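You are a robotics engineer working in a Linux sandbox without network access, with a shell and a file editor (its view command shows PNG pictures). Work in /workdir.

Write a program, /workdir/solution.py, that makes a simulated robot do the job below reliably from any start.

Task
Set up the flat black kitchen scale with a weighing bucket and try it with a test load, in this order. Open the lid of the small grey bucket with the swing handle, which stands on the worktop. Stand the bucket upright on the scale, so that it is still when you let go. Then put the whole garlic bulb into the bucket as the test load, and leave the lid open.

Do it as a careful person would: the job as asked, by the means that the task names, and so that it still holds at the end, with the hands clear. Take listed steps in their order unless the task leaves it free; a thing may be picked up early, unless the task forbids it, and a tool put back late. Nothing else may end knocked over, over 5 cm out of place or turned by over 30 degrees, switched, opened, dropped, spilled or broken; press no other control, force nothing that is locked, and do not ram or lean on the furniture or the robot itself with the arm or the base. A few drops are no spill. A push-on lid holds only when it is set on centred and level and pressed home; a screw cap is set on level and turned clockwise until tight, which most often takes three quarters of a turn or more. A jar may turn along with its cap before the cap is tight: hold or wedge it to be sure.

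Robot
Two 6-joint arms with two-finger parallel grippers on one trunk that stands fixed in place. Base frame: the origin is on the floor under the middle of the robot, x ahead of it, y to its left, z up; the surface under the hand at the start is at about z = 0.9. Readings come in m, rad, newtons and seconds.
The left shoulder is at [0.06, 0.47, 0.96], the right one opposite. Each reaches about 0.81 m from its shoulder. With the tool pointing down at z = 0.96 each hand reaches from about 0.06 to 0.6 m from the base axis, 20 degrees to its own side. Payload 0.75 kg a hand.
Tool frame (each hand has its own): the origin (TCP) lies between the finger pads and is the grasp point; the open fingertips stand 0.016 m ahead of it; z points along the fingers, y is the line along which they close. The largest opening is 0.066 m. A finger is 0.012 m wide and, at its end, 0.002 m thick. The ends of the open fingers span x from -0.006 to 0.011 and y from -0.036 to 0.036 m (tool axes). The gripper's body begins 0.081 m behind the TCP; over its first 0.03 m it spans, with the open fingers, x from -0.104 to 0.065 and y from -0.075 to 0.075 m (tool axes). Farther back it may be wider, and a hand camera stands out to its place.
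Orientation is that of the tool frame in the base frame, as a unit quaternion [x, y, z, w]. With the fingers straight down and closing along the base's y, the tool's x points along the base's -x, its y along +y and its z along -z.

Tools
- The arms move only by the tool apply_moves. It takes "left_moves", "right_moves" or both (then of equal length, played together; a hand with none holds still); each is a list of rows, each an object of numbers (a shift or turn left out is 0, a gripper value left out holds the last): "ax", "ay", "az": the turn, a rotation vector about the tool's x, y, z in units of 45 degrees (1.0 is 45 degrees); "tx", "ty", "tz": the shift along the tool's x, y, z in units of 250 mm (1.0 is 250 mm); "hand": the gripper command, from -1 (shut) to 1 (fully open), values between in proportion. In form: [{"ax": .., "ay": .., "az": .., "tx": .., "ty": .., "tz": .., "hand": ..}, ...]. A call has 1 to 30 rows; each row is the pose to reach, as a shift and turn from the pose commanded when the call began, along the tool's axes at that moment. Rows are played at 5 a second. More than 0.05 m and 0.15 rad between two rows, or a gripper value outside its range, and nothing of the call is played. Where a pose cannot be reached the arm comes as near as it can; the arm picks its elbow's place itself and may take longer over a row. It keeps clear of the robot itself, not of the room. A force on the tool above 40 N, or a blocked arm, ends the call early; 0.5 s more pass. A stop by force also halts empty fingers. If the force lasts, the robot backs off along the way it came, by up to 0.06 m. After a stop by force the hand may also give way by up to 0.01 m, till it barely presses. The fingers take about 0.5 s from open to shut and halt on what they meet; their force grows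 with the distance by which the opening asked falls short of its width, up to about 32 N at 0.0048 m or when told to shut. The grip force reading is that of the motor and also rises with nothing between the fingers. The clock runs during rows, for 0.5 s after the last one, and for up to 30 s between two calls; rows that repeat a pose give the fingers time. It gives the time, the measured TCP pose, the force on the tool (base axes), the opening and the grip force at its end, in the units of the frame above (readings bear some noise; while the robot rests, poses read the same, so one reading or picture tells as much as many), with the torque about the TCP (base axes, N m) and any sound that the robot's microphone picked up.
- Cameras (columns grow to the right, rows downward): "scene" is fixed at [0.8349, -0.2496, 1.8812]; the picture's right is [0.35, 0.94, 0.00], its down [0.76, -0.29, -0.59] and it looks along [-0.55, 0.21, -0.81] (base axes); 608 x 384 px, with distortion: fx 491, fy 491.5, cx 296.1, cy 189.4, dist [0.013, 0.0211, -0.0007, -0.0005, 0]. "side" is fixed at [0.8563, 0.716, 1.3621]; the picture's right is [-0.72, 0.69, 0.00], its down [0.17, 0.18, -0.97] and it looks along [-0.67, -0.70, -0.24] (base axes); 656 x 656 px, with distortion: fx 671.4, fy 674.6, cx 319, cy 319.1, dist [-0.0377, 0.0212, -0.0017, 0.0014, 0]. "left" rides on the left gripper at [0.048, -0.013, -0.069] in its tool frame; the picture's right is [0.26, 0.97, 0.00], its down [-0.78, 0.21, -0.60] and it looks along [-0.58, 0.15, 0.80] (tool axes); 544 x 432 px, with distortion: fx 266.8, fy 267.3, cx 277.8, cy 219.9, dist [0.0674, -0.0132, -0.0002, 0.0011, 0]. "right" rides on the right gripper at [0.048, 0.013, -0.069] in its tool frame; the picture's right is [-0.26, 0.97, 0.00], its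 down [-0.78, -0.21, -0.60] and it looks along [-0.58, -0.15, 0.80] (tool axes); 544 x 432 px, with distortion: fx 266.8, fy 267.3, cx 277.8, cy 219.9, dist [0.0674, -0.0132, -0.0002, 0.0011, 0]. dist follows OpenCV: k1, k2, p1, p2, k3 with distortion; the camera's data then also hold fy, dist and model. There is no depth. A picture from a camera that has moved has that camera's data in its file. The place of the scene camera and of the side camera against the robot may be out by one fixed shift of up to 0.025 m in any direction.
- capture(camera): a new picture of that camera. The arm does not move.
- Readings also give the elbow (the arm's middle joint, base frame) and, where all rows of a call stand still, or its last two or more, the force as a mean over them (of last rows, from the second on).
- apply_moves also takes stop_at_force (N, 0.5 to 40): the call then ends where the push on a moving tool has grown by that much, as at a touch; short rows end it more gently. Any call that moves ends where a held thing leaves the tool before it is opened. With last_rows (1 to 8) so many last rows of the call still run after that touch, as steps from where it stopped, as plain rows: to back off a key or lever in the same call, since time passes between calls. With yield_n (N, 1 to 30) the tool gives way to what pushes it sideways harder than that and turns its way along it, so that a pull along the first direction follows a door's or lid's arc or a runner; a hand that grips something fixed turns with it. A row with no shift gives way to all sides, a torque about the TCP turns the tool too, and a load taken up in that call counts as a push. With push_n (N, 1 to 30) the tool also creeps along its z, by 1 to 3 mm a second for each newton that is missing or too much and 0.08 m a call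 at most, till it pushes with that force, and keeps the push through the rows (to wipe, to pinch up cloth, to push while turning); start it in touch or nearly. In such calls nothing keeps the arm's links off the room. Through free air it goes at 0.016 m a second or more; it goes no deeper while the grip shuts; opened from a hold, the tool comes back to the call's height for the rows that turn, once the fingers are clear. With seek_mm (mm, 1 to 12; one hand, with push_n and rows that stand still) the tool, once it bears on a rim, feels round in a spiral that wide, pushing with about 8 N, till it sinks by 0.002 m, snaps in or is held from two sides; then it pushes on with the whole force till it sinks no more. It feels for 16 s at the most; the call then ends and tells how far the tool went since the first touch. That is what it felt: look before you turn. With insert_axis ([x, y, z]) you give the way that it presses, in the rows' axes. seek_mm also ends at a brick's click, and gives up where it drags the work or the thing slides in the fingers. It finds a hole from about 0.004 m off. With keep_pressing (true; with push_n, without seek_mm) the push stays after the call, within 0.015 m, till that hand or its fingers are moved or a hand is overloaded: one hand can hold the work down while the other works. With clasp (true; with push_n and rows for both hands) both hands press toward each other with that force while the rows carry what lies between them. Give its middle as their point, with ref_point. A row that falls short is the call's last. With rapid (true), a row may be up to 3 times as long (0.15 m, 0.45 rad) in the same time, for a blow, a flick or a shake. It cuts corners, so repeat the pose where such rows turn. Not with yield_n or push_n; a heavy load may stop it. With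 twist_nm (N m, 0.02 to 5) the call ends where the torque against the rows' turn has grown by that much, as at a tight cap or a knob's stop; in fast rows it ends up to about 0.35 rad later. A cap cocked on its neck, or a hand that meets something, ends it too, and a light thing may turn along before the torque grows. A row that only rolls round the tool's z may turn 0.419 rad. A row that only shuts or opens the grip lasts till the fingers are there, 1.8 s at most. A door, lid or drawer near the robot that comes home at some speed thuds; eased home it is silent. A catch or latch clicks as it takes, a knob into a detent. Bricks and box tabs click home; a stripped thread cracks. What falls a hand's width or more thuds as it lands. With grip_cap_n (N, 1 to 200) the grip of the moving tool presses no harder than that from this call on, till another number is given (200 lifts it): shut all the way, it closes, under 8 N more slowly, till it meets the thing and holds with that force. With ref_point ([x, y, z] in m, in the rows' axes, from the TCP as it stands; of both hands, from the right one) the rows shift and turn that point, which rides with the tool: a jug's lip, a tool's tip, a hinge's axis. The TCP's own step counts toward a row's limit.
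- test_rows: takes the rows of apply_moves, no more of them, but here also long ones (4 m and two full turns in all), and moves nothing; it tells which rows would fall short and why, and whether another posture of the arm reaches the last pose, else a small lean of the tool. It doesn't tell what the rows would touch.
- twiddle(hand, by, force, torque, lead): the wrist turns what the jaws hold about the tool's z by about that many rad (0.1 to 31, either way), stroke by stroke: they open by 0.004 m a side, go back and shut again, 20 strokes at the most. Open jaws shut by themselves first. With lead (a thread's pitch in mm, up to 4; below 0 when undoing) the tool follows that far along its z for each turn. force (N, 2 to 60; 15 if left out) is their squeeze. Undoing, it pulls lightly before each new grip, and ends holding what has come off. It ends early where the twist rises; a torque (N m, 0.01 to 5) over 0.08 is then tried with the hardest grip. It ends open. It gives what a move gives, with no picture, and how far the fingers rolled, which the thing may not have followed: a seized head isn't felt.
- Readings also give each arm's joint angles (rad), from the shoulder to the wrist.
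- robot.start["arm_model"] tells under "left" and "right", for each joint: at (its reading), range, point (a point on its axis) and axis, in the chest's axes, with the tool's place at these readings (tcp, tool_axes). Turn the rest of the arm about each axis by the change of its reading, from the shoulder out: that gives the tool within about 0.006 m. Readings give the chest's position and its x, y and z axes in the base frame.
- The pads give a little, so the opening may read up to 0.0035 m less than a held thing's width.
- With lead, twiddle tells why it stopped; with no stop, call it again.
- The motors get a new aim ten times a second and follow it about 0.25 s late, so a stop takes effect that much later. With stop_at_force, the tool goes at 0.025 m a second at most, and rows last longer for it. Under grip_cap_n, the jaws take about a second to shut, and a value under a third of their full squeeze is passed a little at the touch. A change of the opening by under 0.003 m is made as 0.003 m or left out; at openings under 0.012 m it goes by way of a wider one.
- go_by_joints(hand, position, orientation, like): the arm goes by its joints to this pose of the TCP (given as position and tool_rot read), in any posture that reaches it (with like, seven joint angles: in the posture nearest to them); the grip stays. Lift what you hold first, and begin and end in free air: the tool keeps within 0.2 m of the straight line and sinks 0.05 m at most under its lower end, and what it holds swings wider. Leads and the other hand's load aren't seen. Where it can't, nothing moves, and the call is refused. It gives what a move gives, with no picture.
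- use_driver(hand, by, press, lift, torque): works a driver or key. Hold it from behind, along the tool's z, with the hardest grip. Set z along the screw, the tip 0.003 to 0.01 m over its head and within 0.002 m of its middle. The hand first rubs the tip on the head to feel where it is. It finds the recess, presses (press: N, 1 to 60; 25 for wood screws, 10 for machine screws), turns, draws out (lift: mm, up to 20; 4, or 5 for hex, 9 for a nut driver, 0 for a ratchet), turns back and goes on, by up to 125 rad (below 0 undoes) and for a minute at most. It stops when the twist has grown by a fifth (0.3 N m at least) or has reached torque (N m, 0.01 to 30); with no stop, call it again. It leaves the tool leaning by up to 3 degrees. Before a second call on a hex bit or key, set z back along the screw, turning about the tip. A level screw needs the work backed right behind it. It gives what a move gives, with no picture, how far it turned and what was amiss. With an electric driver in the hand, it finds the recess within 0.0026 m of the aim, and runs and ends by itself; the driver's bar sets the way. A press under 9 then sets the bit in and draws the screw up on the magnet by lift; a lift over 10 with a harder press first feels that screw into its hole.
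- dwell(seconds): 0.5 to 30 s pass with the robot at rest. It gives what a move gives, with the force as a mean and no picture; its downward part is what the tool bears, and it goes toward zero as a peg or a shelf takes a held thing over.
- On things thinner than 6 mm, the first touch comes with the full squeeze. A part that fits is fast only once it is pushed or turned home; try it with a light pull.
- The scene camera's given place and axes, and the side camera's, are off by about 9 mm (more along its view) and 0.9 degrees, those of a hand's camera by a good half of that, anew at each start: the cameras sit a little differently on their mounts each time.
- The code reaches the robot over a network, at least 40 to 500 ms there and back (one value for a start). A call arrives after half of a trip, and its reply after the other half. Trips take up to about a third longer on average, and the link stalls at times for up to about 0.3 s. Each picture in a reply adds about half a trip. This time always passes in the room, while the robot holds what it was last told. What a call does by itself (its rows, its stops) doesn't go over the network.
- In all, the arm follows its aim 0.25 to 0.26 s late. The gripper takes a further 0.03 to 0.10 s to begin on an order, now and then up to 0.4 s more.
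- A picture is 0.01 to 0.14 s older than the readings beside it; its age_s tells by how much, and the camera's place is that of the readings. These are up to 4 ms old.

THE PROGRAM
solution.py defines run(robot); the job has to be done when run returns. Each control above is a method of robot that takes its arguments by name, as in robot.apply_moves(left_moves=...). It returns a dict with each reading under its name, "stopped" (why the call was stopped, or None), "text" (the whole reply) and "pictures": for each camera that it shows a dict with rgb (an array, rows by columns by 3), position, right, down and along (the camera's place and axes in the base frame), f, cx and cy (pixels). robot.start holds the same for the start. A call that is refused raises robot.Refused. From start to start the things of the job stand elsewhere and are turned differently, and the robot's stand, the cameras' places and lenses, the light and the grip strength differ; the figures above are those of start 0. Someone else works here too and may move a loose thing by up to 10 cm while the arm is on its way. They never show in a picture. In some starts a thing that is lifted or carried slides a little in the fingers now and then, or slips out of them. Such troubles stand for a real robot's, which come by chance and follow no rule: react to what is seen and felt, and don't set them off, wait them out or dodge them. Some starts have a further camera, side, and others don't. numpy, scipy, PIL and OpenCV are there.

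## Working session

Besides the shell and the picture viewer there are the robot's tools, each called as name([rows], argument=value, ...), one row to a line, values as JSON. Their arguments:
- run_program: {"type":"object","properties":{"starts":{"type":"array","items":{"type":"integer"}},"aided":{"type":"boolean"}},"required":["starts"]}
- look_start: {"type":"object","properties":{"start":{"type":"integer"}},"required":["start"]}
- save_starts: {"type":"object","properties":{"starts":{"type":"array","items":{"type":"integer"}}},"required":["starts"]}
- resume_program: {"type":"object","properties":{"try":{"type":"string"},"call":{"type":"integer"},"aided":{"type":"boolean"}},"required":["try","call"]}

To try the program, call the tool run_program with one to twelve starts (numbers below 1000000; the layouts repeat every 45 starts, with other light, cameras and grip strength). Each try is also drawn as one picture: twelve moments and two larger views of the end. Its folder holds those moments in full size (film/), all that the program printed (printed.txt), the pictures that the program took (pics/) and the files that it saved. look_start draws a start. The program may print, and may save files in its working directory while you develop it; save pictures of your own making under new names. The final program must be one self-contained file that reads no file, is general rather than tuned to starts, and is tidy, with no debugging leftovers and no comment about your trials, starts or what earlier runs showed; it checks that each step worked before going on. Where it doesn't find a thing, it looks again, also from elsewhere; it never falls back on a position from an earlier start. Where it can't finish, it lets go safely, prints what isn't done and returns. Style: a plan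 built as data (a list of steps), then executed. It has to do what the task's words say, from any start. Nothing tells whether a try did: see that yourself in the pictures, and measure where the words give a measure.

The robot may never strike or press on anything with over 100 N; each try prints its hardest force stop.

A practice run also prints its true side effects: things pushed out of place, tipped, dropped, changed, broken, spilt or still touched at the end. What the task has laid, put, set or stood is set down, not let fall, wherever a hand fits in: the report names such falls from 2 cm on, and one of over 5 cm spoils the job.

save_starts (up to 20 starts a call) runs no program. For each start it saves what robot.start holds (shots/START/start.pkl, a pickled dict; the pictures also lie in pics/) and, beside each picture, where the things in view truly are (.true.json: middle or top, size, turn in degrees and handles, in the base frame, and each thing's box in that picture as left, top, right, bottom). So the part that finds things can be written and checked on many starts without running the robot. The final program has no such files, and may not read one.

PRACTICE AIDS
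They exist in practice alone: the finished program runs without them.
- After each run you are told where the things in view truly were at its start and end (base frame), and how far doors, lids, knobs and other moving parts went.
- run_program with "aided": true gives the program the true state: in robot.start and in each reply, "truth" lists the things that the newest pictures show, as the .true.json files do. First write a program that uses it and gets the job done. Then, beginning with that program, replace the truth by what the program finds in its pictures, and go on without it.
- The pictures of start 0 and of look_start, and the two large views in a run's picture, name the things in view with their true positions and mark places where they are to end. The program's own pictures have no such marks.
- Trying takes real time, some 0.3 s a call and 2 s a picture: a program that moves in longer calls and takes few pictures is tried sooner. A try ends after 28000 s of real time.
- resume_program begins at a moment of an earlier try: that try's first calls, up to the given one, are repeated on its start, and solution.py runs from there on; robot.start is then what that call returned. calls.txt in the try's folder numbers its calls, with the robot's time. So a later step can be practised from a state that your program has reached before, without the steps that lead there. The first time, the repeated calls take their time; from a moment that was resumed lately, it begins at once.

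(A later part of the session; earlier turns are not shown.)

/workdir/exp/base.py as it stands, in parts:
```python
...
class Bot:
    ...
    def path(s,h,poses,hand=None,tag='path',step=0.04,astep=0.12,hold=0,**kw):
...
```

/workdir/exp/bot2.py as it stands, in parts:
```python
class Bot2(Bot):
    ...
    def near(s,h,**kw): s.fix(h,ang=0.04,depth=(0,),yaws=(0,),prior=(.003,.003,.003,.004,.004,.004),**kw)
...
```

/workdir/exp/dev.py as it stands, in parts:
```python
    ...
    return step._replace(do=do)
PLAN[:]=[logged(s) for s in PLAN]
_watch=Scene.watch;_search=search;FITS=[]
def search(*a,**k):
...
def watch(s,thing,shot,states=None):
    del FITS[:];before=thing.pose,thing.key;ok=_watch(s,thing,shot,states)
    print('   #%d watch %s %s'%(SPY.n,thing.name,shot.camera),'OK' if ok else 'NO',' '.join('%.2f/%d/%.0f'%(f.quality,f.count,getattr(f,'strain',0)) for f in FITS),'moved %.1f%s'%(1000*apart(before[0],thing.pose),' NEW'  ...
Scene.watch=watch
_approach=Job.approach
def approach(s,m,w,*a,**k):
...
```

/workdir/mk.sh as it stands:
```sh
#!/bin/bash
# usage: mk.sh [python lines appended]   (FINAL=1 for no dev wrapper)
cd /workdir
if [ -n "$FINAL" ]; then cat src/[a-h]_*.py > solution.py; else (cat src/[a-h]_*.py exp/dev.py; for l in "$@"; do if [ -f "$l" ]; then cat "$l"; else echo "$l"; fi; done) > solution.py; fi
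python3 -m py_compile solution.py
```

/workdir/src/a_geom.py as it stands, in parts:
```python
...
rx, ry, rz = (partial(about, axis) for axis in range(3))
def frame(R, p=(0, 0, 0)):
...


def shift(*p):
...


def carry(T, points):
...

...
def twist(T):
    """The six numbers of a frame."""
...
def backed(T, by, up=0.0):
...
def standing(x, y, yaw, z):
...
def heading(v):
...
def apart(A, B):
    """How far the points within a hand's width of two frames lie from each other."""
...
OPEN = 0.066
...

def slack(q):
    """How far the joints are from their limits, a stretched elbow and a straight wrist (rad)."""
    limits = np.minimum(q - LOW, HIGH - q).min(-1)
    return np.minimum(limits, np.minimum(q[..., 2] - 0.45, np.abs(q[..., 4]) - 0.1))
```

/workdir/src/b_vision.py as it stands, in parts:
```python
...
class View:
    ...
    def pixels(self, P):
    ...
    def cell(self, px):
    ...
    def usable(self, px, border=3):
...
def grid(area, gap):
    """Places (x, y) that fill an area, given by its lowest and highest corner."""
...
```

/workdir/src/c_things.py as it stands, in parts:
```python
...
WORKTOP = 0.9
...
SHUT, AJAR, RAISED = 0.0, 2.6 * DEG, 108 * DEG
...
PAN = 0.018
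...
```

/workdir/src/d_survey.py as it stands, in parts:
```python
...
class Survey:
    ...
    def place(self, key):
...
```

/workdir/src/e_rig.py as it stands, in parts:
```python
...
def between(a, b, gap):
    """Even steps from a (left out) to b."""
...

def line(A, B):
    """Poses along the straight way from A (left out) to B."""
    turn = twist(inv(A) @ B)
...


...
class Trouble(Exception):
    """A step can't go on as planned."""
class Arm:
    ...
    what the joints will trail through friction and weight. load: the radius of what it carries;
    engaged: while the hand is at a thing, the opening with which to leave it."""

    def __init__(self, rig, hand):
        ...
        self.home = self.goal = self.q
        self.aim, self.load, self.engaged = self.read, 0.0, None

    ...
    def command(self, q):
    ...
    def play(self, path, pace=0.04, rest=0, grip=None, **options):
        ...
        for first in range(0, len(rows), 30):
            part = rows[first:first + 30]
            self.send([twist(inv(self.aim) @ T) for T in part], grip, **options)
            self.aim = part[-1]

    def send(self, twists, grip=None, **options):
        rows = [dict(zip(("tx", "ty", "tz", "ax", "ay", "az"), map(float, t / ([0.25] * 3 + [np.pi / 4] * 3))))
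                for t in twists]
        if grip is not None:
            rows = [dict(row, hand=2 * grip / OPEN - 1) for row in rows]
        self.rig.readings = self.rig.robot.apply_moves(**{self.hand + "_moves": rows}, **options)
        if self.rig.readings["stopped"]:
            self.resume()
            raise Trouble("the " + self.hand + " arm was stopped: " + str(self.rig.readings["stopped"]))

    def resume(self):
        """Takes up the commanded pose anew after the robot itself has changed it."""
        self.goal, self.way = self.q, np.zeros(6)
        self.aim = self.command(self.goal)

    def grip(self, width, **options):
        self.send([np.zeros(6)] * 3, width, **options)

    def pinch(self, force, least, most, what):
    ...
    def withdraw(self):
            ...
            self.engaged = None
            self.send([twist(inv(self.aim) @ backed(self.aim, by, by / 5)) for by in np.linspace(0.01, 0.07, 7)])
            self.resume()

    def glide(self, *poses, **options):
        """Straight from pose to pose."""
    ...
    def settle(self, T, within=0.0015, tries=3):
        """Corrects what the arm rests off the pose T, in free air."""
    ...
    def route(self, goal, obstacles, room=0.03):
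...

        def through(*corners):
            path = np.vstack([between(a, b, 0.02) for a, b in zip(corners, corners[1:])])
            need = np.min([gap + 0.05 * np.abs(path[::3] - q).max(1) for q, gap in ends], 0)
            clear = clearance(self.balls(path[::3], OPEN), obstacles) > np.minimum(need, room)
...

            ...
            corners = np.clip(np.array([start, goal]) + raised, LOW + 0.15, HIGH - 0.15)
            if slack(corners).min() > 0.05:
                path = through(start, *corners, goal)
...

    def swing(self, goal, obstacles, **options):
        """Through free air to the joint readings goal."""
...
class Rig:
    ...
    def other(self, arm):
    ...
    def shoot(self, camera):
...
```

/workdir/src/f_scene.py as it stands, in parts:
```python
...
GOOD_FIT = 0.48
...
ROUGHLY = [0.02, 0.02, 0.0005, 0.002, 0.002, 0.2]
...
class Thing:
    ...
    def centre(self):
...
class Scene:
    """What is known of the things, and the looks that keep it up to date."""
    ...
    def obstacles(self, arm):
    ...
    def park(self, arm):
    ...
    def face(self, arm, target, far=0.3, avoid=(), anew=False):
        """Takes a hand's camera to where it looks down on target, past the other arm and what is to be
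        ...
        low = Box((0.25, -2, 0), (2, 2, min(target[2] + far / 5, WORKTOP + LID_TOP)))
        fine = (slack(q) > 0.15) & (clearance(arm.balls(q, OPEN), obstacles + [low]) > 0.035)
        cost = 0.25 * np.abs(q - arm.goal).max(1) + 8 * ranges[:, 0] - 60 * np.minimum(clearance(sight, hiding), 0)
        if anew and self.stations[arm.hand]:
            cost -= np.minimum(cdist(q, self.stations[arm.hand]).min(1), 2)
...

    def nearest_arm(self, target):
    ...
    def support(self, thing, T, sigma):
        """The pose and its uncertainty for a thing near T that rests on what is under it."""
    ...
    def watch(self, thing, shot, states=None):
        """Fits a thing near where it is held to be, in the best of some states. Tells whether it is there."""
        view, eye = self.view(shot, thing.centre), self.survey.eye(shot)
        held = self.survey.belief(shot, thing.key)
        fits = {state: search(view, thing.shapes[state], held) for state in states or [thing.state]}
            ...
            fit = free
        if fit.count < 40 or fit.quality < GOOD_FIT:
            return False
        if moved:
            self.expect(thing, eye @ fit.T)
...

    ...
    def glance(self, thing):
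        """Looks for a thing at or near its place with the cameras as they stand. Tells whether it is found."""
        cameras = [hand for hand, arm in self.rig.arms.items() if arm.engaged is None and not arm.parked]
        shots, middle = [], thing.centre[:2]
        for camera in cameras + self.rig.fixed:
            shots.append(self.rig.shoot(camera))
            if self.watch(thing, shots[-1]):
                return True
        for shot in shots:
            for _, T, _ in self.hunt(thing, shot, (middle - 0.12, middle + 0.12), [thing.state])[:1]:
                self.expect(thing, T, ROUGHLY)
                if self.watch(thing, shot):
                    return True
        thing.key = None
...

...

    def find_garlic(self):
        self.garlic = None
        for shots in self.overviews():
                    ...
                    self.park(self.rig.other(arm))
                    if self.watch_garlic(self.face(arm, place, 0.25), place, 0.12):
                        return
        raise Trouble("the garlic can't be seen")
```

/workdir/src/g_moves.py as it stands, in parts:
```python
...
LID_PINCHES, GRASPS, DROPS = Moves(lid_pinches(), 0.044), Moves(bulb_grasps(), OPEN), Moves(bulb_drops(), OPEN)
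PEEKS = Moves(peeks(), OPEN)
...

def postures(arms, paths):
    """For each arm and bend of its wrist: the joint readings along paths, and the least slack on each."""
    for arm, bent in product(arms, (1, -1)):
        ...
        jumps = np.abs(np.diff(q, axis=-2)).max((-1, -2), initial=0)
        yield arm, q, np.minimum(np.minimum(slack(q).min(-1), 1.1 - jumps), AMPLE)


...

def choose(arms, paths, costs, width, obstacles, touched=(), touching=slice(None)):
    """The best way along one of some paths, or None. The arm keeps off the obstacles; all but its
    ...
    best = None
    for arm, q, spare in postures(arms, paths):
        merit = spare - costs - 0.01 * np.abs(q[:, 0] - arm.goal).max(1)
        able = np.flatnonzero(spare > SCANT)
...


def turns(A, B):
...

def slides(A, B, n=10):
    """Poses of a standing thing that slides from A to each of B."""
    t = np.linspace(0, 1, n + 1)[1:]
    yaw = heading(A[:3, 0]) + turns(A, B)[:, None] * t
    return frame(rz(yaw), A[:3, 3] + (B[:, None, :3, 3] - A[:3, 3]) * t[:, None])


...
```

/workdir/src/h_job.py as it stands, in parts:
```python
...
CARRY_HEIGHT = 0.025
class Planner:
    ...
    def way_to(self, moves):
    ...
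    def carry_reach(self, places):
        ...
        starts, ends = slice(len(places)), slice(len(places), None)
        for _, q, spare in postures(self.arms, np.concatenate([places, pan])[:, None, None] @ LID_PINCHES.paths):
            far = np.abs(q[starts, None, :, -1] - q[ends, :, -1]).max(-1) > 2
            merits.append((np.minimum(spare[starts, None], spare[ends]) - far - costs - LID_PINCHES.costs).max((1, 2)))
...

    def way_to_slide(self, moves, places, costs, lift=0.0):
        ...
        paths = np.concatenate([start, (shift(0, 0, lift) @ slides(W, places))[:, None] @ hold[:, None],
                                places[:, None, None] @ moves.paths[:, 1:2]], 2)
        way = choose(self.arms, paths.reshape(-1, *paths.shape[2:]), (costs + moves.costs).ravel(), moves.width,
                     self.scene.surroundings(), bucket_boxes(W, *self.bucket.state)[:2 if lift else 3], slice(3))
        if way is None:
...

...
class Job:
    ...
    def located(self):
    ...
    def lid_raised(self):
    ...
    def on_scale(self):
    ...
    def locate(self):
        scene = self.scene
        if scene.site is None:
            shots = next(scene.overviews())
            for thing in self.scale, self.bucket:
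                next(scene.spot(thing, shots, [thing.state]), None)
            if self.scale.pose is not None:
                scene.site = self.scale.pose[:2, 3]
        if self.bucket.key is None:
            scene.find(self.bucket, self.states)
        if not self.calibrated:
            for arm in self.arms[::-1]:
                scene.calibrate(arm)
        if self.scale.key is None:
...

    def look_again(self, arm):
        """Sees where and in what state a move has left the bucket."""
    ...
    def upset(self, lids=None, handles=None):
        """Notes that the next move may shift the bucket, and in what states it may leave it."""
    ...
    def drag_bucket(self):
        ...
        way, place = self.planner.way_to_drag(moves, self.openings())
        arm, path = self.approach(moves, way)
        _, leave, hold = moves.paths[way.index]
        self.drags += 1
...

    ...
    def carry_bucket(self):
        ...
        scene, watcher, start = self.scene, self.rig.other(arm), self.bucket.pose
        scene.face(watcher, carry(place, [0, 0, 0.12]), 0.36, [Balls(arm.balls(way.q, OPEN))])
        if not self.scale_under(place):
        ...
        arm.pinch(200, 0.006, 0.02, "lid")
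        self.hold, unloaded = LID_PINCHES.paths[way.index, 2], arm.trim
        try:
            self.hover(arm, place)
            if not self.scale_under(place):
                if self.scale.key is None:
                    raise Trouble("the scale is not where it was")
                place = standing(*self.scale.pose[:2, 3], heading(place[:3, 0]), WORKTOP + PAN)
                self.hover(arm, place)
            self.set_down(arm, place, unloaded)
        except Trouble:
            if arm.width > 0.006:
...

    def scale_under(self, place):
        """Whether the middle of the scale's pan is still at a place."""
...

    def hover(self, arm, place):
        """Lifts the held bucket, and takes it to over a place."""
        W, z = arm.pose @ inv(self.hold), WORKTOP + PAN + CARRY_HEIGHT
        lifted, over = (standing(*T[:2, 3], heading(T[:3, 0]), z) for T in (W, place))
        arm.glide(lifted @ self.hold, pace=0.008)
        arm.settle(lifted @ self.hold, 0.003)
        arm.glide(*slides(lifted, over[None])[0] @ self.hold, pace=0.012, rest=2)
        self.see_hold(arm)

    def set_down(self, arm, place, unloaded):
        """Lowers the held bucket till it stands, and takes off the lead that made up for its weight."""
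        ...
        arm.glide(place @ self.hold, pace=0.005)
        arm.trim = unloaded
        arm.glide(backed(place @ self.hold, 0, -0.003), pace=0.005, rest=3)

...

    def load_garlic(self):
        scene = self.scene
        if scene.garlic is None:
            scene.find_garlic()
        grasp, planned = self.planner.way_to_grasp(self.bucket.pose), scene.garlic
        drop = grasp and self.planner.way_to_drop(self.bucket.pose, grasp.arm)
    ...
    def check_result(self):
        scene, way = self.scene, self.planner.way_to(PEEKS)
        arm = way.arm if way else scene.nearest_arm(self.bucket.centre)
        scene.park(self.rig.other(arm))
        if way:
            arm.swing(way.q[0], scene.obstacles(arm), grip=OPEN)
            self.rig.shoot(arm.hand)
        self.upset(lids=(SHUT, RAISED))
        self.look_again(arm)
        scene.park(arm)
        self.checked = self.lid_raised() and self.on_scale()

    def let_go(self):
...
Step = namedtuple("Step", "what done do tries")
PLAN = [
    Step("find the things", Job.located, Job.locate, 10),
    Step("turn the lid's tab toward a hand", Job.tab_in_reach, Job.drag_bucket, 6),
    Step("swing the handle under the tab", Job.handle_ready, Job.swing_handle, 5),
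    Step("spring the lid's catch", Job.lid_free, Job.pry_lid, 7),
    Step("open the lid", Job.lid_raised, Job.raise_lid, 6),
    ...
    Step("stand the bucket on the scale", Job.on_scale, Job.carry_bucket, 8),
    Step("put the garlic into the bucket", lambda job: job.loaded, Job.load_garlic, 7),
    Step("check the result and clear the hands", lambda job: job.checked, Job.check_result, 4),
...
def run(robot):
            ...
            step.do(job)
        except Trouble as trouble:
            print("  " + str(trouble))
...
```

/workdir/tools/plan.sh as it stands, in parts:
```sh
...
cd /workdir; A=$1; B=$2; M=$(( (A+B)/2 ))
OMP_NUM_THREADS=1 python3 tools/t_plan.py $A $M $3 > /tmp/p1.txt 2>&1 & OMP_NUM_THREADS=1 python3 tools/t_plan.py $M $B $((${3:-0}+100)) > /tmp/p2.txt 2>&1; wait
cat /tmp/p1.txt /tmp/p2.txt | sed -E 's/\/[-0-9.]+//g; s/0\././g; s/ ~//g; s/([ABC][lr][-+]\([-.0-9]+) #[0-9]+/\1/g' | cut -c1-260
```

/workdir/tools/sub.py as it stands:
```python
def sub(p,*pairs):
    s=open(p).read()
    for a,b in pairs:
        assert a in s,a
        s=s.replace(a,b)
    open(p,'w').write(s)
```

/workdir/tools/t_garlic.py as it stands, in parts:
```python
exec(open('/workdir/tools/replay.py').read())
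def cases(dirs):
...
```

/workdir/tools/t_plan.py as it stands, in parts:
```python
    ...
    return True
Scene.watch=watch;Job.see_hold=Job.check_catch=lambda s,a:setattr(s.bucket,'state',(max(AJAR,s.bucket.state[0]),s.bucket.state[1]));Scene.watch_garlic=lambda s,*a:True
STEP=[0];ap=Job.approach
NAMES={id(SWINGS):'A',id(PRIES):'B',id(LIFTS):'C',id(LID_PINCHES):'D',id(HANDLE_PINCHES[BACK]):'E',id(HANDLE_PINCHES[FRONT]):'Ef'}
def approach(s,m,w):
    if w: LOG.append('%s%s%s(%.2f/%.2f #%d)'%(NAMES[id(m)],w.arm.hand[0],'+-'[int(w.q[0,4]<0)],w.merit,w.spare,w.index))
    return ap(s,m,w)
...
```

View /workdir/view/a.png

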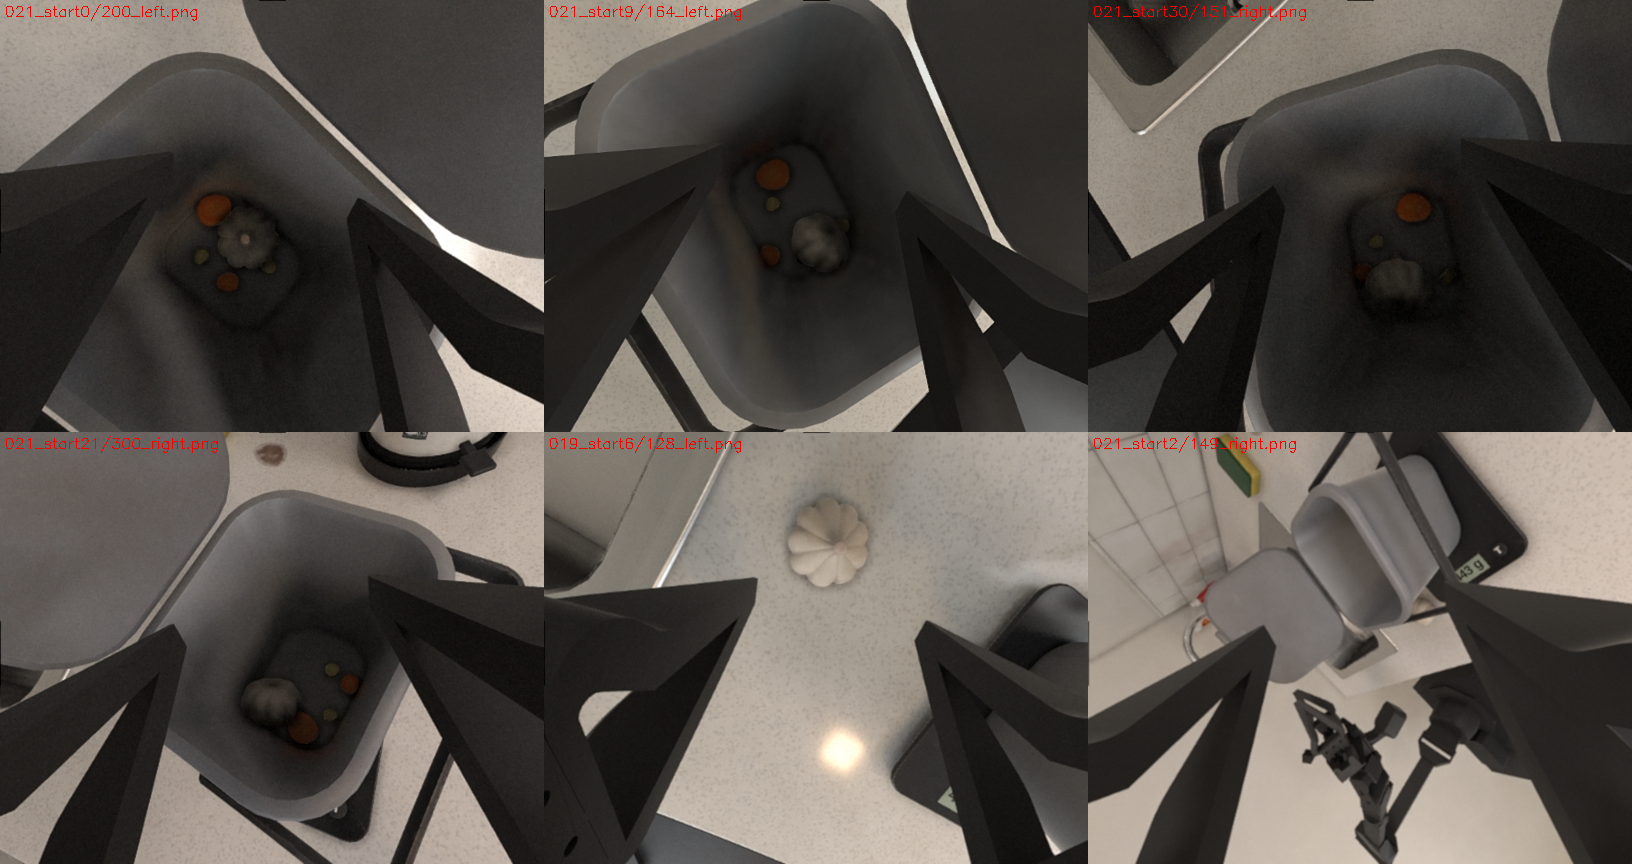

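```bash
cd /workdir && cat > /tmp/e.py <<'E'
import sys,re;sys.path.insert(0,'/workdir/tools')
from sub import sub
sub('src/a_geom.py',('''def slack(q):
    """How far the joints are from their limits, a stretched elbow and a straight wrist (rad)."""''','''def slack(q, bend=0.45):
    """How far the joints are from their limits, the elbow from its least bend and the wrist from straight (rad)."""'''),("q[..., 2] - 0.45,","q[..., 2] - bend,"))
sub('src/e_rig.py',('''def line(A, B):''','''def joint_way(corners):
    """Small steps through joint readings. Where the wrist passes straight, it alone moves."""
    stops = [corners[0]]
    for a, b in zip(corners, corners[1:]):
        if a[4] * b[4] < 0:
            straight, bend = a + (b - a) * a[4] / (a[4] - b[4]), np.copysign(0.3, a[4]) * np.eye(6)[4]
            stops += [straight + bend, straight - bend]
        stops.append(b)
    return np.vstack([between(a, b, 0.02) for a, b in zip(stops, stops[1:])])


def line(A, B):'''),
('''    engaged: while the hand is at a thing, the opening with which to leave it."""''','''    engaged: while the hand is at a thing, the opening with which to leave it; bend: the least bend of
    the elbow to plan with, since at a stretched elbow the joints' friction reads as a high force."""'''),
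("self.aim, self.load, self.engaged = self.read, 0.0, None","self.aim, self.load, self.engaged, self.bend = self.read, 0.0, None, 0.5"),
('''            part = rows[first:first + 30]
            self.send([twist(inv(self.aim) @ T) for T in part], grip, **options)
            self.aim = part[-1]

    def send(self, twists, grip=None, **options):
        rows = [dict(zip(("tx", "ty", "tz", "ax", "ay", "az"), map(float, t / ([0.25] * 3 + [np.pi / 4] * 3))))
                for t in twists]
''','''            self.send(rows[first:first + 30], grip, **options)

    def send(self, poses, grip=None, **options):
        rows = [twist(inv(self.aim) @ T) / ([0.25] * 3 + [np.pi / 4] * 3) for T in poses]
        rows = [dict(zip(("tx", "ty", "tz", "ax", "ay", "az"), row.tolist())) for row in rows]
'''),
('''        if self.rig.readings["stopped"]:
            self.resume()
            raise Trouble("the " + self.hand + " arm was stopped: " + str(self.rig.readings["stopped"]))

    def resume(self):
        """Takes up the commanded pose anew after the robot itself has changed it."""
        self.goal, self.way = self.q, np.zeros(6)
        self.aim = self.command(self.goal)

    def grip(self, width, **options):
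        self.send([np.zeros(6)] * 3, width, **options)
''','''        why, self.aim = self.rig.readings["stopped"], poses[-1]
        if why:
            self.resume()
            self.aim = self.read
            if "force" in why and self.goal[2] < 1.1:
                self.bend = min(self.bend + 0.04, 0.7)
            raise Trouble("the " + self.hand + " arm was " + why)

    def resume(self):
        """Goes on from where the arm is, not from where it was meant to be."""
        self.goal, self.way = self.q, np.zeros(6)

    def grip(self, width, **options):
        self.send([self.aim] * 3, width, **options)
'''),
("self.send([twist(inv(self.aim) @ backed(self.aim, by, by / 5)) for by in np.linspace(0.01, 0.07, 7)])","self.send([backed(self.aim, by, by / 5) for by in np.linspace(0.01, 0.07, 7)])"),
("path = np.vstack([between(a, b, 0.02) for a, b in zip(corners, corners[1:])])\n            need","path = joint_way(corners)\n            need"),
("if slack(corners).min() > 0.05:","if slack(corners, self.bend + 0.2).min() > 0.05:"))
sub('src/g_moves.py',('''def postures(arms, paths):
    """For each arm and bend of its wrist: the joint readings along paths, and the least slack on each."""''','''def postures(arms, paths, laden=False):
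    """For each arm and bend of its wrist: the joint readings along paths, and the least slack on each.
    laden: the arm bears the bucket, which raises its friction."""'''),
("np.minimum(slack(q).min(-1), 1.1 - jumps)","np.minimum(slack(q, arm.bend + 0.28 * laden).min(-1), 1.1 - jumps)"),
("touched=(), touching=slice(None)):","touched=(), touching=slice(None), laden=False):"),
("for arm, q, spare in postures(arms, paths):\n        merit","for arm, q, spare in postures(arms, paths, laden):\n        merit"),
('''def slides(A, B, n=10):
    """Poses of a standing thing that slides from A to each of B."""
    t = np.linspace(0, 1, n + 1)[1:]
    yaw = heading(A[:3, 0]) + turns(A, B)[:, None] * t
    return frame(rz(yaw), A[:3, 3] + (B[:, None, :3, 3] - A[:3, 3]) * t[:, None])
''','''def slides(A, B, n=11):
    """Poses of an upright thing that goes from A to each of B, at B's height."""
    t = np.linspace(0, 1, n)
    yaw = heading(A[:3, 0]) + turns(A, B)[:, None] * t
    return frame(rz(yaw), B[:, None, :3, 3] + (A[:3, 3] - B[:, None, :3, 3]) * [1, 1, 0] * (1 - t[:, None]))
'''))
sub('src/f_scene.py',("fine = (slack(q) > 0.15) &","fine = (slack(q, arm.bend + 0.1) > 0.15) &"),
("        if anew and self.stations","        cost += 3 * np.maximum(1 - q[:, 2], 0)\n        if anew and self.stations"),
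('''Tells whether it is there."""
        view, eye = self.view(shot, thing.centre)''','''Tells whether it is
        there, or None where too little of it is in view."""
        view, eye = self.view(shot, thing.centre)'''),
('''        if fit.count < 40 or fit.quality < GOOD_FIT:
            return False
''','''        if fit.count < (25 if fit.quality > 0.8 else 40):
            return None
        if fit.quality < GOOD_FIT:
            return False
'''),
('''Tells whether it is found."""
        cameras''','''False if it is gone."""
        cameras'''),
('''            shots.append(self.rig.shoot(camera))
            if self.watch(thing, shots[-1]):
                return True
        for shot in shots:
''','''            shots.append(self.rig.shoot(camera))
            seen.append(self.watch(thing, shots[-1]))
            if seen[-1]:
                return True
        if False not in seen:
            return True
        for shot in shots:
'''),("shots, middle = [], thing.centre[:2]","shots, seen, middle = [], [], thing.centre[:2]"),
('''    def find_garlic(self):
        self.garlic = None''','''    def garlic_shows_inside(self, shot):
        """Whether a look down into the bucket shows a pale patch as wide as the garlic on its dark floor."""
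        view, floor = self.view(shot), grid(((-0.056, -0.044), (0.056, 0.044)), 0.004)
        into = inv(self.survey.eye(shot)) @ self.bucket.pose
        px = view.pixels(carry(into, np.c_[floor, np.full(len(floor), 0.035)]))
        floor, px = floor[view.usable(px)], px[view.usable(px)]
        if len(floor) < 300:
            return False
        tones = np.log(cv2.GaussianBlur(view.rgb[..., 1:].mean(2), (0, 0), 1.5) + 5)[view.cell(px)]
        patches = [np.median(tones[near]) for near in cdist(floor, floor) < 0.017 if near.sum() > 45]
        self.pale = max(patches) - np.median(tones)
        return self.pale > 0.25

    def find_garlic(self):
        """Looks for the garlic on the worktop. Tells whether it is found."""
        self.garlic = None'''),
('''place, 0.12):
                        return
        raise Trouble("the garlic can't be seen")''','''place, 0.12):
                        return True
        return False'''))
sub('src/h_job.py',('''        for _, q, spare in postures(self.arms, np.concatenate([places, pan])[:, None, None] @ LID_PINCHES.paths):
''','''        lifted = shift(0, 0, CARRY_HEIGHT) @ np.concatenate([shift(0, 0, PAN) @ places, pan])
        for _, q, spare in postures(self.arms, lifted[:, None, None] @ LID_PINCHES.paths, laden=True):
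'''),
("places[:, None, None] @ moves.paths[:, 1:2]], 2)","places[:, None, None] @ moves.paths[:, :0:-1]], 2)"),
("[:2 if lift else 3], slice(3))","[:2 if lift else 3], slice(3),\n                     lift > 0)"),
('''        scene.face(watcher, carry(place, [0, 0, 0.12]), 0.36,''','''        scene.face(watcher, carry(place, [0, 0, 0.06]), 0.38,'''),
('''        self.hold, unloaded = LID_PINCHES.paths[way.index, 2], arm.trim
        try:
            self.hover(arm, place)
''','''        self.hold, self.unladen_trim = LID_PINCHES.paths[way.index, 2], arm.trim
        try:
            self.persist(self.hover, arm, place)
'''),
('''                self.hover(arm, place)
            self.set_down(arm, place, unloaded)
        except Trouble:
            if arm.width > 0.006:
                self.hover(arm, start)
                self.set_down(arm, start, unloaded)
            raise
''','''                self.persist(self.hover, arm, place)
            self.persist(self.set_down, arm, place)
        except Trouble:
            with suppress(Trouble):
                self.persist(self.hover, arm, start)
            self.persist(self.set_down, arm, scene.support(self.bucket, arm.pose @ inv(self.hold), ROUGHLY)[0])
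            raise
'''),
('''    def scale_under(self, place):''','''    @staticmethod
    def persist(move, arm, place):
        """Makes a move with the held bucket, and takes it up again after a stop."""
        for left in (2, 1, 0):
            if arm.width < 0.006:
                raise Trouble("the lid has slipped from the fingers")
            try:
                return move(arm, place)
            except Trouble:
                if not left:
                    raise

    def scale_under(self, place):'''),
('''        W, z = arm.pose @ inv(self.hold), WORKTOP + PAN + CARRY_HEIGHT
        lifted, over = (standing(*T[:2, 3], heading(T[:3, 0]), z) for T in (W, place))
        arm.glide(lifted @ self.hold, pace=0.008)
        arm.settle(lifted @ self.hold, 0.003)
        arm.glide(*slides(lifted, over[None])[0] @ self.hold, pace=0.012, rest=2)
''','''        over = standing(*place[:2, 3], heading(place[:3, 0]), WORKTOP + PAN + CARRY_HEIGHT)
        lifted, *path = slides(arm.pose @ inv(self.hold), over[None])[0] @ self.hold
        arm.glide(lifted, pace=0.008)
        arm.settle(lifted, 0.003, tries=1)
        arm.glide(*path, pace=0.012, rest=2)
'''),
("def set_down(self, arm, place, unloaded):","def set_down(self, arm, place):"),("arm.trim = unloaded","arm.trim = self.unladen_trim"),
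('''    def load_garlic(self):
        scene = self.scene
        if scene.garlic is None:
            scene.find_garlic()
''','''    def garlic_inside(self):
        way = self.planner.way_to(PEEKS)
        if way is None:
            return False
        self.scene.park(self.rig.other(way.arm))
        way.arm.swing(way.q[0], self.scene.obstacles(way.arm), grip=OPEN)
        return self.scene.garlic_shows_inside(self.rig.shoot(way.arm.hand))

    def find_garlic(self):
        if not self.scene.find_garlic():
            self.loaded = self.garlic_inside()
            if not self.loaded:
                raise Trouble("the garlic can't be seen")

    def load_garlic(self):
        scene = self.scene
'''),
('''        scene, way = self.scene, self.planner.way_to(PEEKS)
        arm = way.arm if way else scene.nearest_arm(self.bucket.centre)
        scene.park(self.rig.other(arm))
        if way:
            arm.swing(way.q[0], scene.obstacles(arm), grip=OPEN)
            self.rig.shoot(arm.hand)
        self.upset(lids=(SHUT, RAISED))
        self.look_again(arm)
        scene.park(arm)
        self.checked = self.lid_raised() and self.on_scale()
''','''        scene = self.scene
        if not self.garlic_inside() and scene.find_garlic():
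            self.loaded = False
            raise Trouble("the garlic lies outside the bucket")
        arm = scene.nearest_arm(self.bucket.centre)
        scene.park(self.rig.other(arm))
        self.upset(lids=(SHUT, RAISED))
        self.look_again(arm)
        scene.glance(self.scale)
        scene.park(arm)
        self.checked = self.located() and self.lid_raised() and self.on_scale()
'''),
('''    Step("put the garlic into''','''    Step("find the garlic", lambda job: job.loaded or job.scene.garlic is not None, Job.find_garlic, 7),
    Step("put the garlic into'''),
("        except Trouble as trouble:","        except (Trouble, robot.Refused) as trouble:"))
sub('exp/dev.py',("'OK' if ok else 'NO'","'OK' if ok else 'NO' if ok is False else 'FEW'"),("_approach=Job.approach","""_gi=Scene.garlic_shows_inside
def gi(s,shot):
    s.pale=-1;r=_gi(s,shot);print('   #%d peek %.2f'%(SPY.n,s.pale));return r
Scene.garlic_shows_inside=gi
_approach=Job.approach"""))
sub('tools/t_plan.py',("Scene.watch_garlic=lambda s,*a:True","Scene.watch_garlic=Scene.garlic_shows_inside=lambda s,*a:True"),("LOG.append('%s%s%s(%.2f/%.2f #%d)'%(NAMES[id(m)],w.arm.hand[0],'+-'[int(w.q[0,4]<0)],w.merit,w.spare,w.index))","LOG.append('%s%s%s(%.2f%s)'%(NAMES[id(m)],w.arm.hand[0],'+-'[int(w.q[0,4]<0)],w.merit,' e%.2f'%w.q[:,2].min() if m is LID_PINCHES else ''))"))
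E
python3 /tmp/e.py && ./mk.sh && time tools/plan.sh 0 35
```

```text
0 OK tab95 Er+(.13) ->-.08,-.18,149 Ar+(.28) Bl+(.33) Cr+(.31) Efl-(.05) ->-.08,-.18,104 Dr+(.26 e1.26) ->.00,-.00,105 F(.26) G(.15 z.185) Pl.28 13s
1 OK tab90 Er-(-.17) ->-.11,-.25,165 Er-(-.07) ->-.11,-.25,165 Ar+(.32) Bl+(.33) Cr-(.14) Efl-(-.15) ->-.11,-.25,-104 Dl+(.22 e1.17) ->-.00,.00,-75 F(.23) G(-.05 z.224) Pl.02 15s
2 OK tab-108 Ar+(.32) Br+(.33) Cr+(.35) Efr+(-.08) ->-.11,-.22,-120 Dl+(.23 e1.13) ->.00,-.00,-105 F(.25) G(.06 z.211) Pl.24 8s
3 OK tab-119 Ar+(.31) Br+(.33) Cr+(.35) Dl+(.07 e.95) ->.00,.00,-105 F(.24) G(.07 z.198) Pl.22 3s
4 OK tab84 Er-(.02) ->.05,-.25,165 Ar+(.32) Br+(.33) Cr+(.32) Efr-(-.06) ->.05,-.25,89 Dr+(.26 e1.26) ->.00,.00,105 F(.26) G(.15 z.185) Pl.28 13s
5 OK tab75 Er-(.10) ->-.01,-.25,149 Ar+(.32) Br+(.33) Cr+(.35) Dr+(.09 e.97) ->.00,-.00,134 F(.26) G(.04 z.211) Pl.10 6s
6 OK tab-89 Ar+(.32) Br+(.33) Cr+(.35) Dl+(.27 e1.14) ->.00,.00,-89 F(.27) G(.12 z.185) Pl.35 5s
7 OK tab-86 Ar+(.30) Br+(.33) Cr+(.32) Dl+(.28 e1.18) ->.00,-.00,-89 F(.24) G(.16 z.172) Pl.35 6s
8 OK tab-129 Al+(.31) Br+(.29) Cr+(.29) Dl+(.23 e1.20) ->.00,.00,-90 F(.27) G(.12 z.185) Pl.35 4s
9 OK tab66 Al+(.32) Bl+(.33) Cl+(.26) Efl-(.08) ->-.11,-.22,14 Dl+(.28 e1.21) ->.00,-.00,30 F(.27) G(.12 z.185) Pl.35 10s
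10 OK tab-168 Al+(.32) Br+(.33) Cr+(.35) Efl-(.05) ->-.11,-.22,-119 Dl-(.24 e1.58) ->.00,-.00,-90 F(.25) G(.12 z.185) Pl.33 11s
11 OK tab66 Al+(.32) Bl+(.29) Cl+(.26) Efl-(.11) ->-.05,-.18,44 Dl-(.27 e1.24) ->.00,.00,75 F(.25) G(.17 z.172) Pl.35 10s
12 OK tab168 Ar+(.32) Bl+(.33) Cr+(.33) Efr+(-.05) ->-.08,-.18,-150 Dl+(.25 e1.20) ->.00,-.00,-134 F(.26) G(.14 z.185) Pl.32 9s
13 OK tab-153 Ar+(.30) Br+(.33) Cr+(.32) Dl+(.19 e1.18) ->.00,-.00,-134 F(.26) G(.14 z.185) Pl.32 4s
14 OK tab108 Er+(.20) ->-.08,-.18,105 Ar+(.32) Bl+(.33) Cl+(.26) Efl-(.04) ->-.08,-.18,44 Dl-(.26 e1.20) ->.00,-.00,74 F(.25) G(.14 z.185) Pl.32 12s
15 OK tab104 Er-(.10) ->-.11,-.25,180 Ar+(.32) Br+(.33) Cr+(.32) Efl-(-.06) ->-.11,-.25,-105 Dl-(.23 e1.12) ->.00,-.00,-90 F(.25) G(.06 z.211) Pl.21 10s
16 OK tab-39 Er-(.19) ->-.08,-.18,-90 Ar+(.32) Br+(.33) Cr+(.32) Dl+(.21 e1.09) ->-.00,.00,-90 F(.26) G(.06 z.211) Pl.24 6s
17 OK tab-74 Ar+(.32) Br+(.33) Cr+(.32) Efr-(.09) ->-.11,-.25,-105 Dl+(.27 e1.13) ->-.00,-.00,-90 F(.24) G(.12 z.185) Pl.35 10s
18 OK tab107 Er+(.17) ->-.11,-.18,165 Ar+(.33) Bl+(.33) Cr+(.31) Efl-(-.56) ->-.11,-.18,-119 Dl+(.06 e.94) ->-.00,-.00,-105 F(.25) G(.02 z.224) Pl.03 10s
19 OK tab-70 Ar+(.32) Br+(.25) Cr+(.24) Efr+(.00) ->.02,-.18,-105 Dl+(.26 e1.16) ->.00,-.00,-90 F(.26) G(.12 z.185) Pl.35 11s
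20 OK tab-174 Ar+(.32) Br+(.33) Cr+(.35) Efr+(-.12) ->-.11,-.22,-120 Dl+(.24 e1.23) ->.00,-.00,-90 F(.26) G(.07 z.211) Pl.30 10s
21 OK tab-83 Ar+(.32) Br+(.30) Cr+(.32) Efr+(-.87) ->-.05,-.22,-30 Efr+(-.82) ->-.05,-.22,-30 Dr+(-.03 e.90) ->-.00,.00,14 F(.26) G(-.13 z.224) Pl-.10 9s
22 OK tab7 El-(.04) ->-.08,-.18,-75 Ar+(.32) Br+(.33) Cr+(.35) Efr-(-.01) ->-.08,-.18,-105 Dl+(.23 e1.13) ->-.00,-.00,-105 F(.26) G(.06 z.211) Pl.24 14s
23 OK tab-71 Ar+(.32) Br+(.32) Cr+(.32) Efr-(.04) ->-.11,-.18,-105 Dl+(.26 e1.22) ->-.00,-.00,-90 F(.24) G(.06 z.211) Pl.24 8s
24 OK tab-141 Al+(.28) Br+(.33) Cr+(.31) Dl-(.11 e1.03) ->.00,.00,-135 F(.20) G(.13 z.185) Pl.32 3s
25 OK tab-105 El+(.33) ->-.05,-.25,-90 Ar+(.32) Br+(.33) Cr+(.32) Dl+(.25 e1.22) ->.00,-.00,-75 F(.26) G(.12 z.185) Pl.35 10s
26 OK tab149 Ar+(.32) Bl+(.33) Cr+(.31) Efr-(-1.19) ->-.11,-.18,-120 Efl+(-.80) ->-.11,-.18,-120 Dl+(-.05 e.96) ->.00,-.00,-104 F(.25) G(-.01 z.224) Pl-.01 8s
27 OK tab-165 Al+(.32) Br+(.33) Cr+(.35) Efl-(.06) ->-.11,-.22,-120 Dl-(.24 e1.58) ->.00,-.00,-90 F(.25) G(.12 z.185) Pl.33 10s
28 OK tab173 Ar+(.32) Bl+(.33) Cr+(.33) Efl+(.05) ->-.11,-.18,-150 Dl+(.26 e1.22) ->.00,-.00,-135 F(.26) G(.14 z.185) Pl.32 10s
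29 OK tab-85 Ar+(.28) Br+(.17) Cr+(.24) Efr-(-.21) ->.05,-.25,-29 Dr+(.26 e1.25) ->.00,.00,14 F(.26) G(-.00 z.224) Pl.02 4s
30 OK tab148 Ar+(.32) Br+(.33) Cr+(.35) Dr+(.08 e.96) ->.00,.00,135 F(.26) G(.06 z.211) Pr.25 1s
31 OK tab-97 Ar+(.32) Br+(.33) Cr+(.32) Efr+(-.86) ->-.11,-.18,-105 Efl+(-.80) ->-.11,-.18,-105 Dl+(-.04 e1.00) ->.00,.00,-105 F(.25) G(-.01 z.224) Pl-.01 7s
32 OK tab127 Ar+(.31) Bl+(.33) Cr+(.23) Efl-(-.07) ->-.11,-.22,44 Dl+(.26 e1.13) ->-.00,-.00,59 F(.26) G(.14 z.185) Pl.33 9s
33 OK tab160 Ar+(.32) Bl+(.33) Cr+(.23) Efl-(.04) ->-.08,-.22,-134 Dl-(.16 e1.12) ->.00,-.00,-135 F(.25) G(.13 z.185) Pl.32 8s
34 OK tab-95 Ar+(.32) Br+(.29) Cr+(.26) Efr-(-.13) ->.05,-.25,-30 Dr+(.26 e1.25) ->.00,-.00,15 F(.25) G(-.00 z.224) Pl.02 4s
real	2m37.407s
user	4m46.012s
sys	0m15.572s
```

```bash
cd /workdir && cat > /tmp/e.py <<'E'
import sys,re;sys.path.insert(0,'/workdir/tools')
from sub import sub
sub('src/h_job.py',('''        arm, path = self.approach(moves, way)
        _, leave''','''        if way and self.drags in (0, 1) and apart(place, self.bucket.pose) < 0.02:
            self.drags = 2
            return
        arm, path = self.approach(moves, way)
        _, leave'''))
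sub('exp/dev.py',("PLAN[:]=[logged","""PEEK_FIRST=False
def load_garlic(job):
    if PEEK_FIRST and not hasattr(job,'peeked'): job.peeked=1;print('   empty');job.garlic_inside()
    Job.load_garlic(job)
PLAN[:]=[s._replace(do=load_garlic) if s.do is Job.load_garlic else s for s in PLAN]
PLAN[:]=[logged"""))
E
python3 /tmp/e.py; cat > tools/lg.sh <<'E'
#!/usr/bin/env python3
"""one-screen log: steps, ways, troubles, stops, bad watches, errors against the truth, highest force"""
import sys,re,pickle,os,numpy as np
short={'find the th':'FIND',"turn the lid's":'DRAG1','swing':'SWING','spring':'PRY','open':'LIFT','turn the lid t':'DRAG2','stand':'CARRY','find the ga':'FINDG','put':'GARLIC','check':'CHECK'}
for d in sys.argv[1:]:
    M=[]
    if os.path.exists(d+'/moves.pkl'):
        with open(d+'/moves.pkl','rb') as f:
            try:
                while True: M.append(pickle.load(f))
            except EOFError: pass
    out='== '+d.split('/')[1];n0=0
    for l in open(d+'/log.txt'):
        l=l.rstrip()
        if not l.startswith(' '): out+='\n '+next((v for k,v in short.items() if l.startswith(k)),l)
        elif ' clock ' in l: n0=int(l.split()[0][1:]);out+='#%d'%n0
        elif ' way ' in l and 'merit' in l: w=l.split();out+=' %s%s%s(%s)'%(w[1][0],w[1][-1],w[-1],w[3].replace('0.','.'))
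        elif ' watch ' in l:
            w=l.split()
            if w[4]=='NO' or 'NEW' in l or (w[4]=='FEW' and w[2]=='bucket'): out+=' [%s %s %s %s %s %s%s]'%(w[0],w[2][0],w[3],w[4],'/'.join(w[5].split('/')[:2]).replace('0.','.'),w[w.index('moved')+1],'N' if 'NEW' in l else '')
        elif ' cpu ' in l:
            n=int(l.split()[0][1:]);F=[np.linalg.norm(m[3][:3]) for m in M if n0<m[0]<=n]
            if F: out+=' F%d'%max(F)
            m=re.search(r'est (\S+) (\S+) (\S+) tab (\S+) lid (\S+) handle (\S+) \| TRUE (\S+) (\S+) (\S+) tab (\S+) tilt (\S+) lid (\S+) handle (\S+)',l)
            if m:
                g=m.groups();e=1000*np.hypot(float(g[0])-float(g[6]),float(g[1])-float(g[7]));a=(float(g[3])-float(g[9])+180)%360-180
                if e>5 or abs(a)>3: out+=' ERR %dmm %d°'%(e,a)
                if g[10]!='0': out+=' TILT '+g[10]
                if g[11]!='None' and abs(float(g[4])-float(g[11]))>1.7: out+=' LID %s true %s'%(g[4],g[11])
                if g[12]!='None' and abs(float(g[5])+float(g[12]))>4: out+=' HANDLE %s true %s'%(g[5],g[12])
        elif ' rows ' in l: pass
        else: out+=' {'+re.sub(r'\s+',' ',l.strip().split('(the read')[0])[:110]+'}'
    print(out.replace('\n',';'))
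E
./mk.sh "PEEK_FIRST=True"
```

```text
(no output)
```

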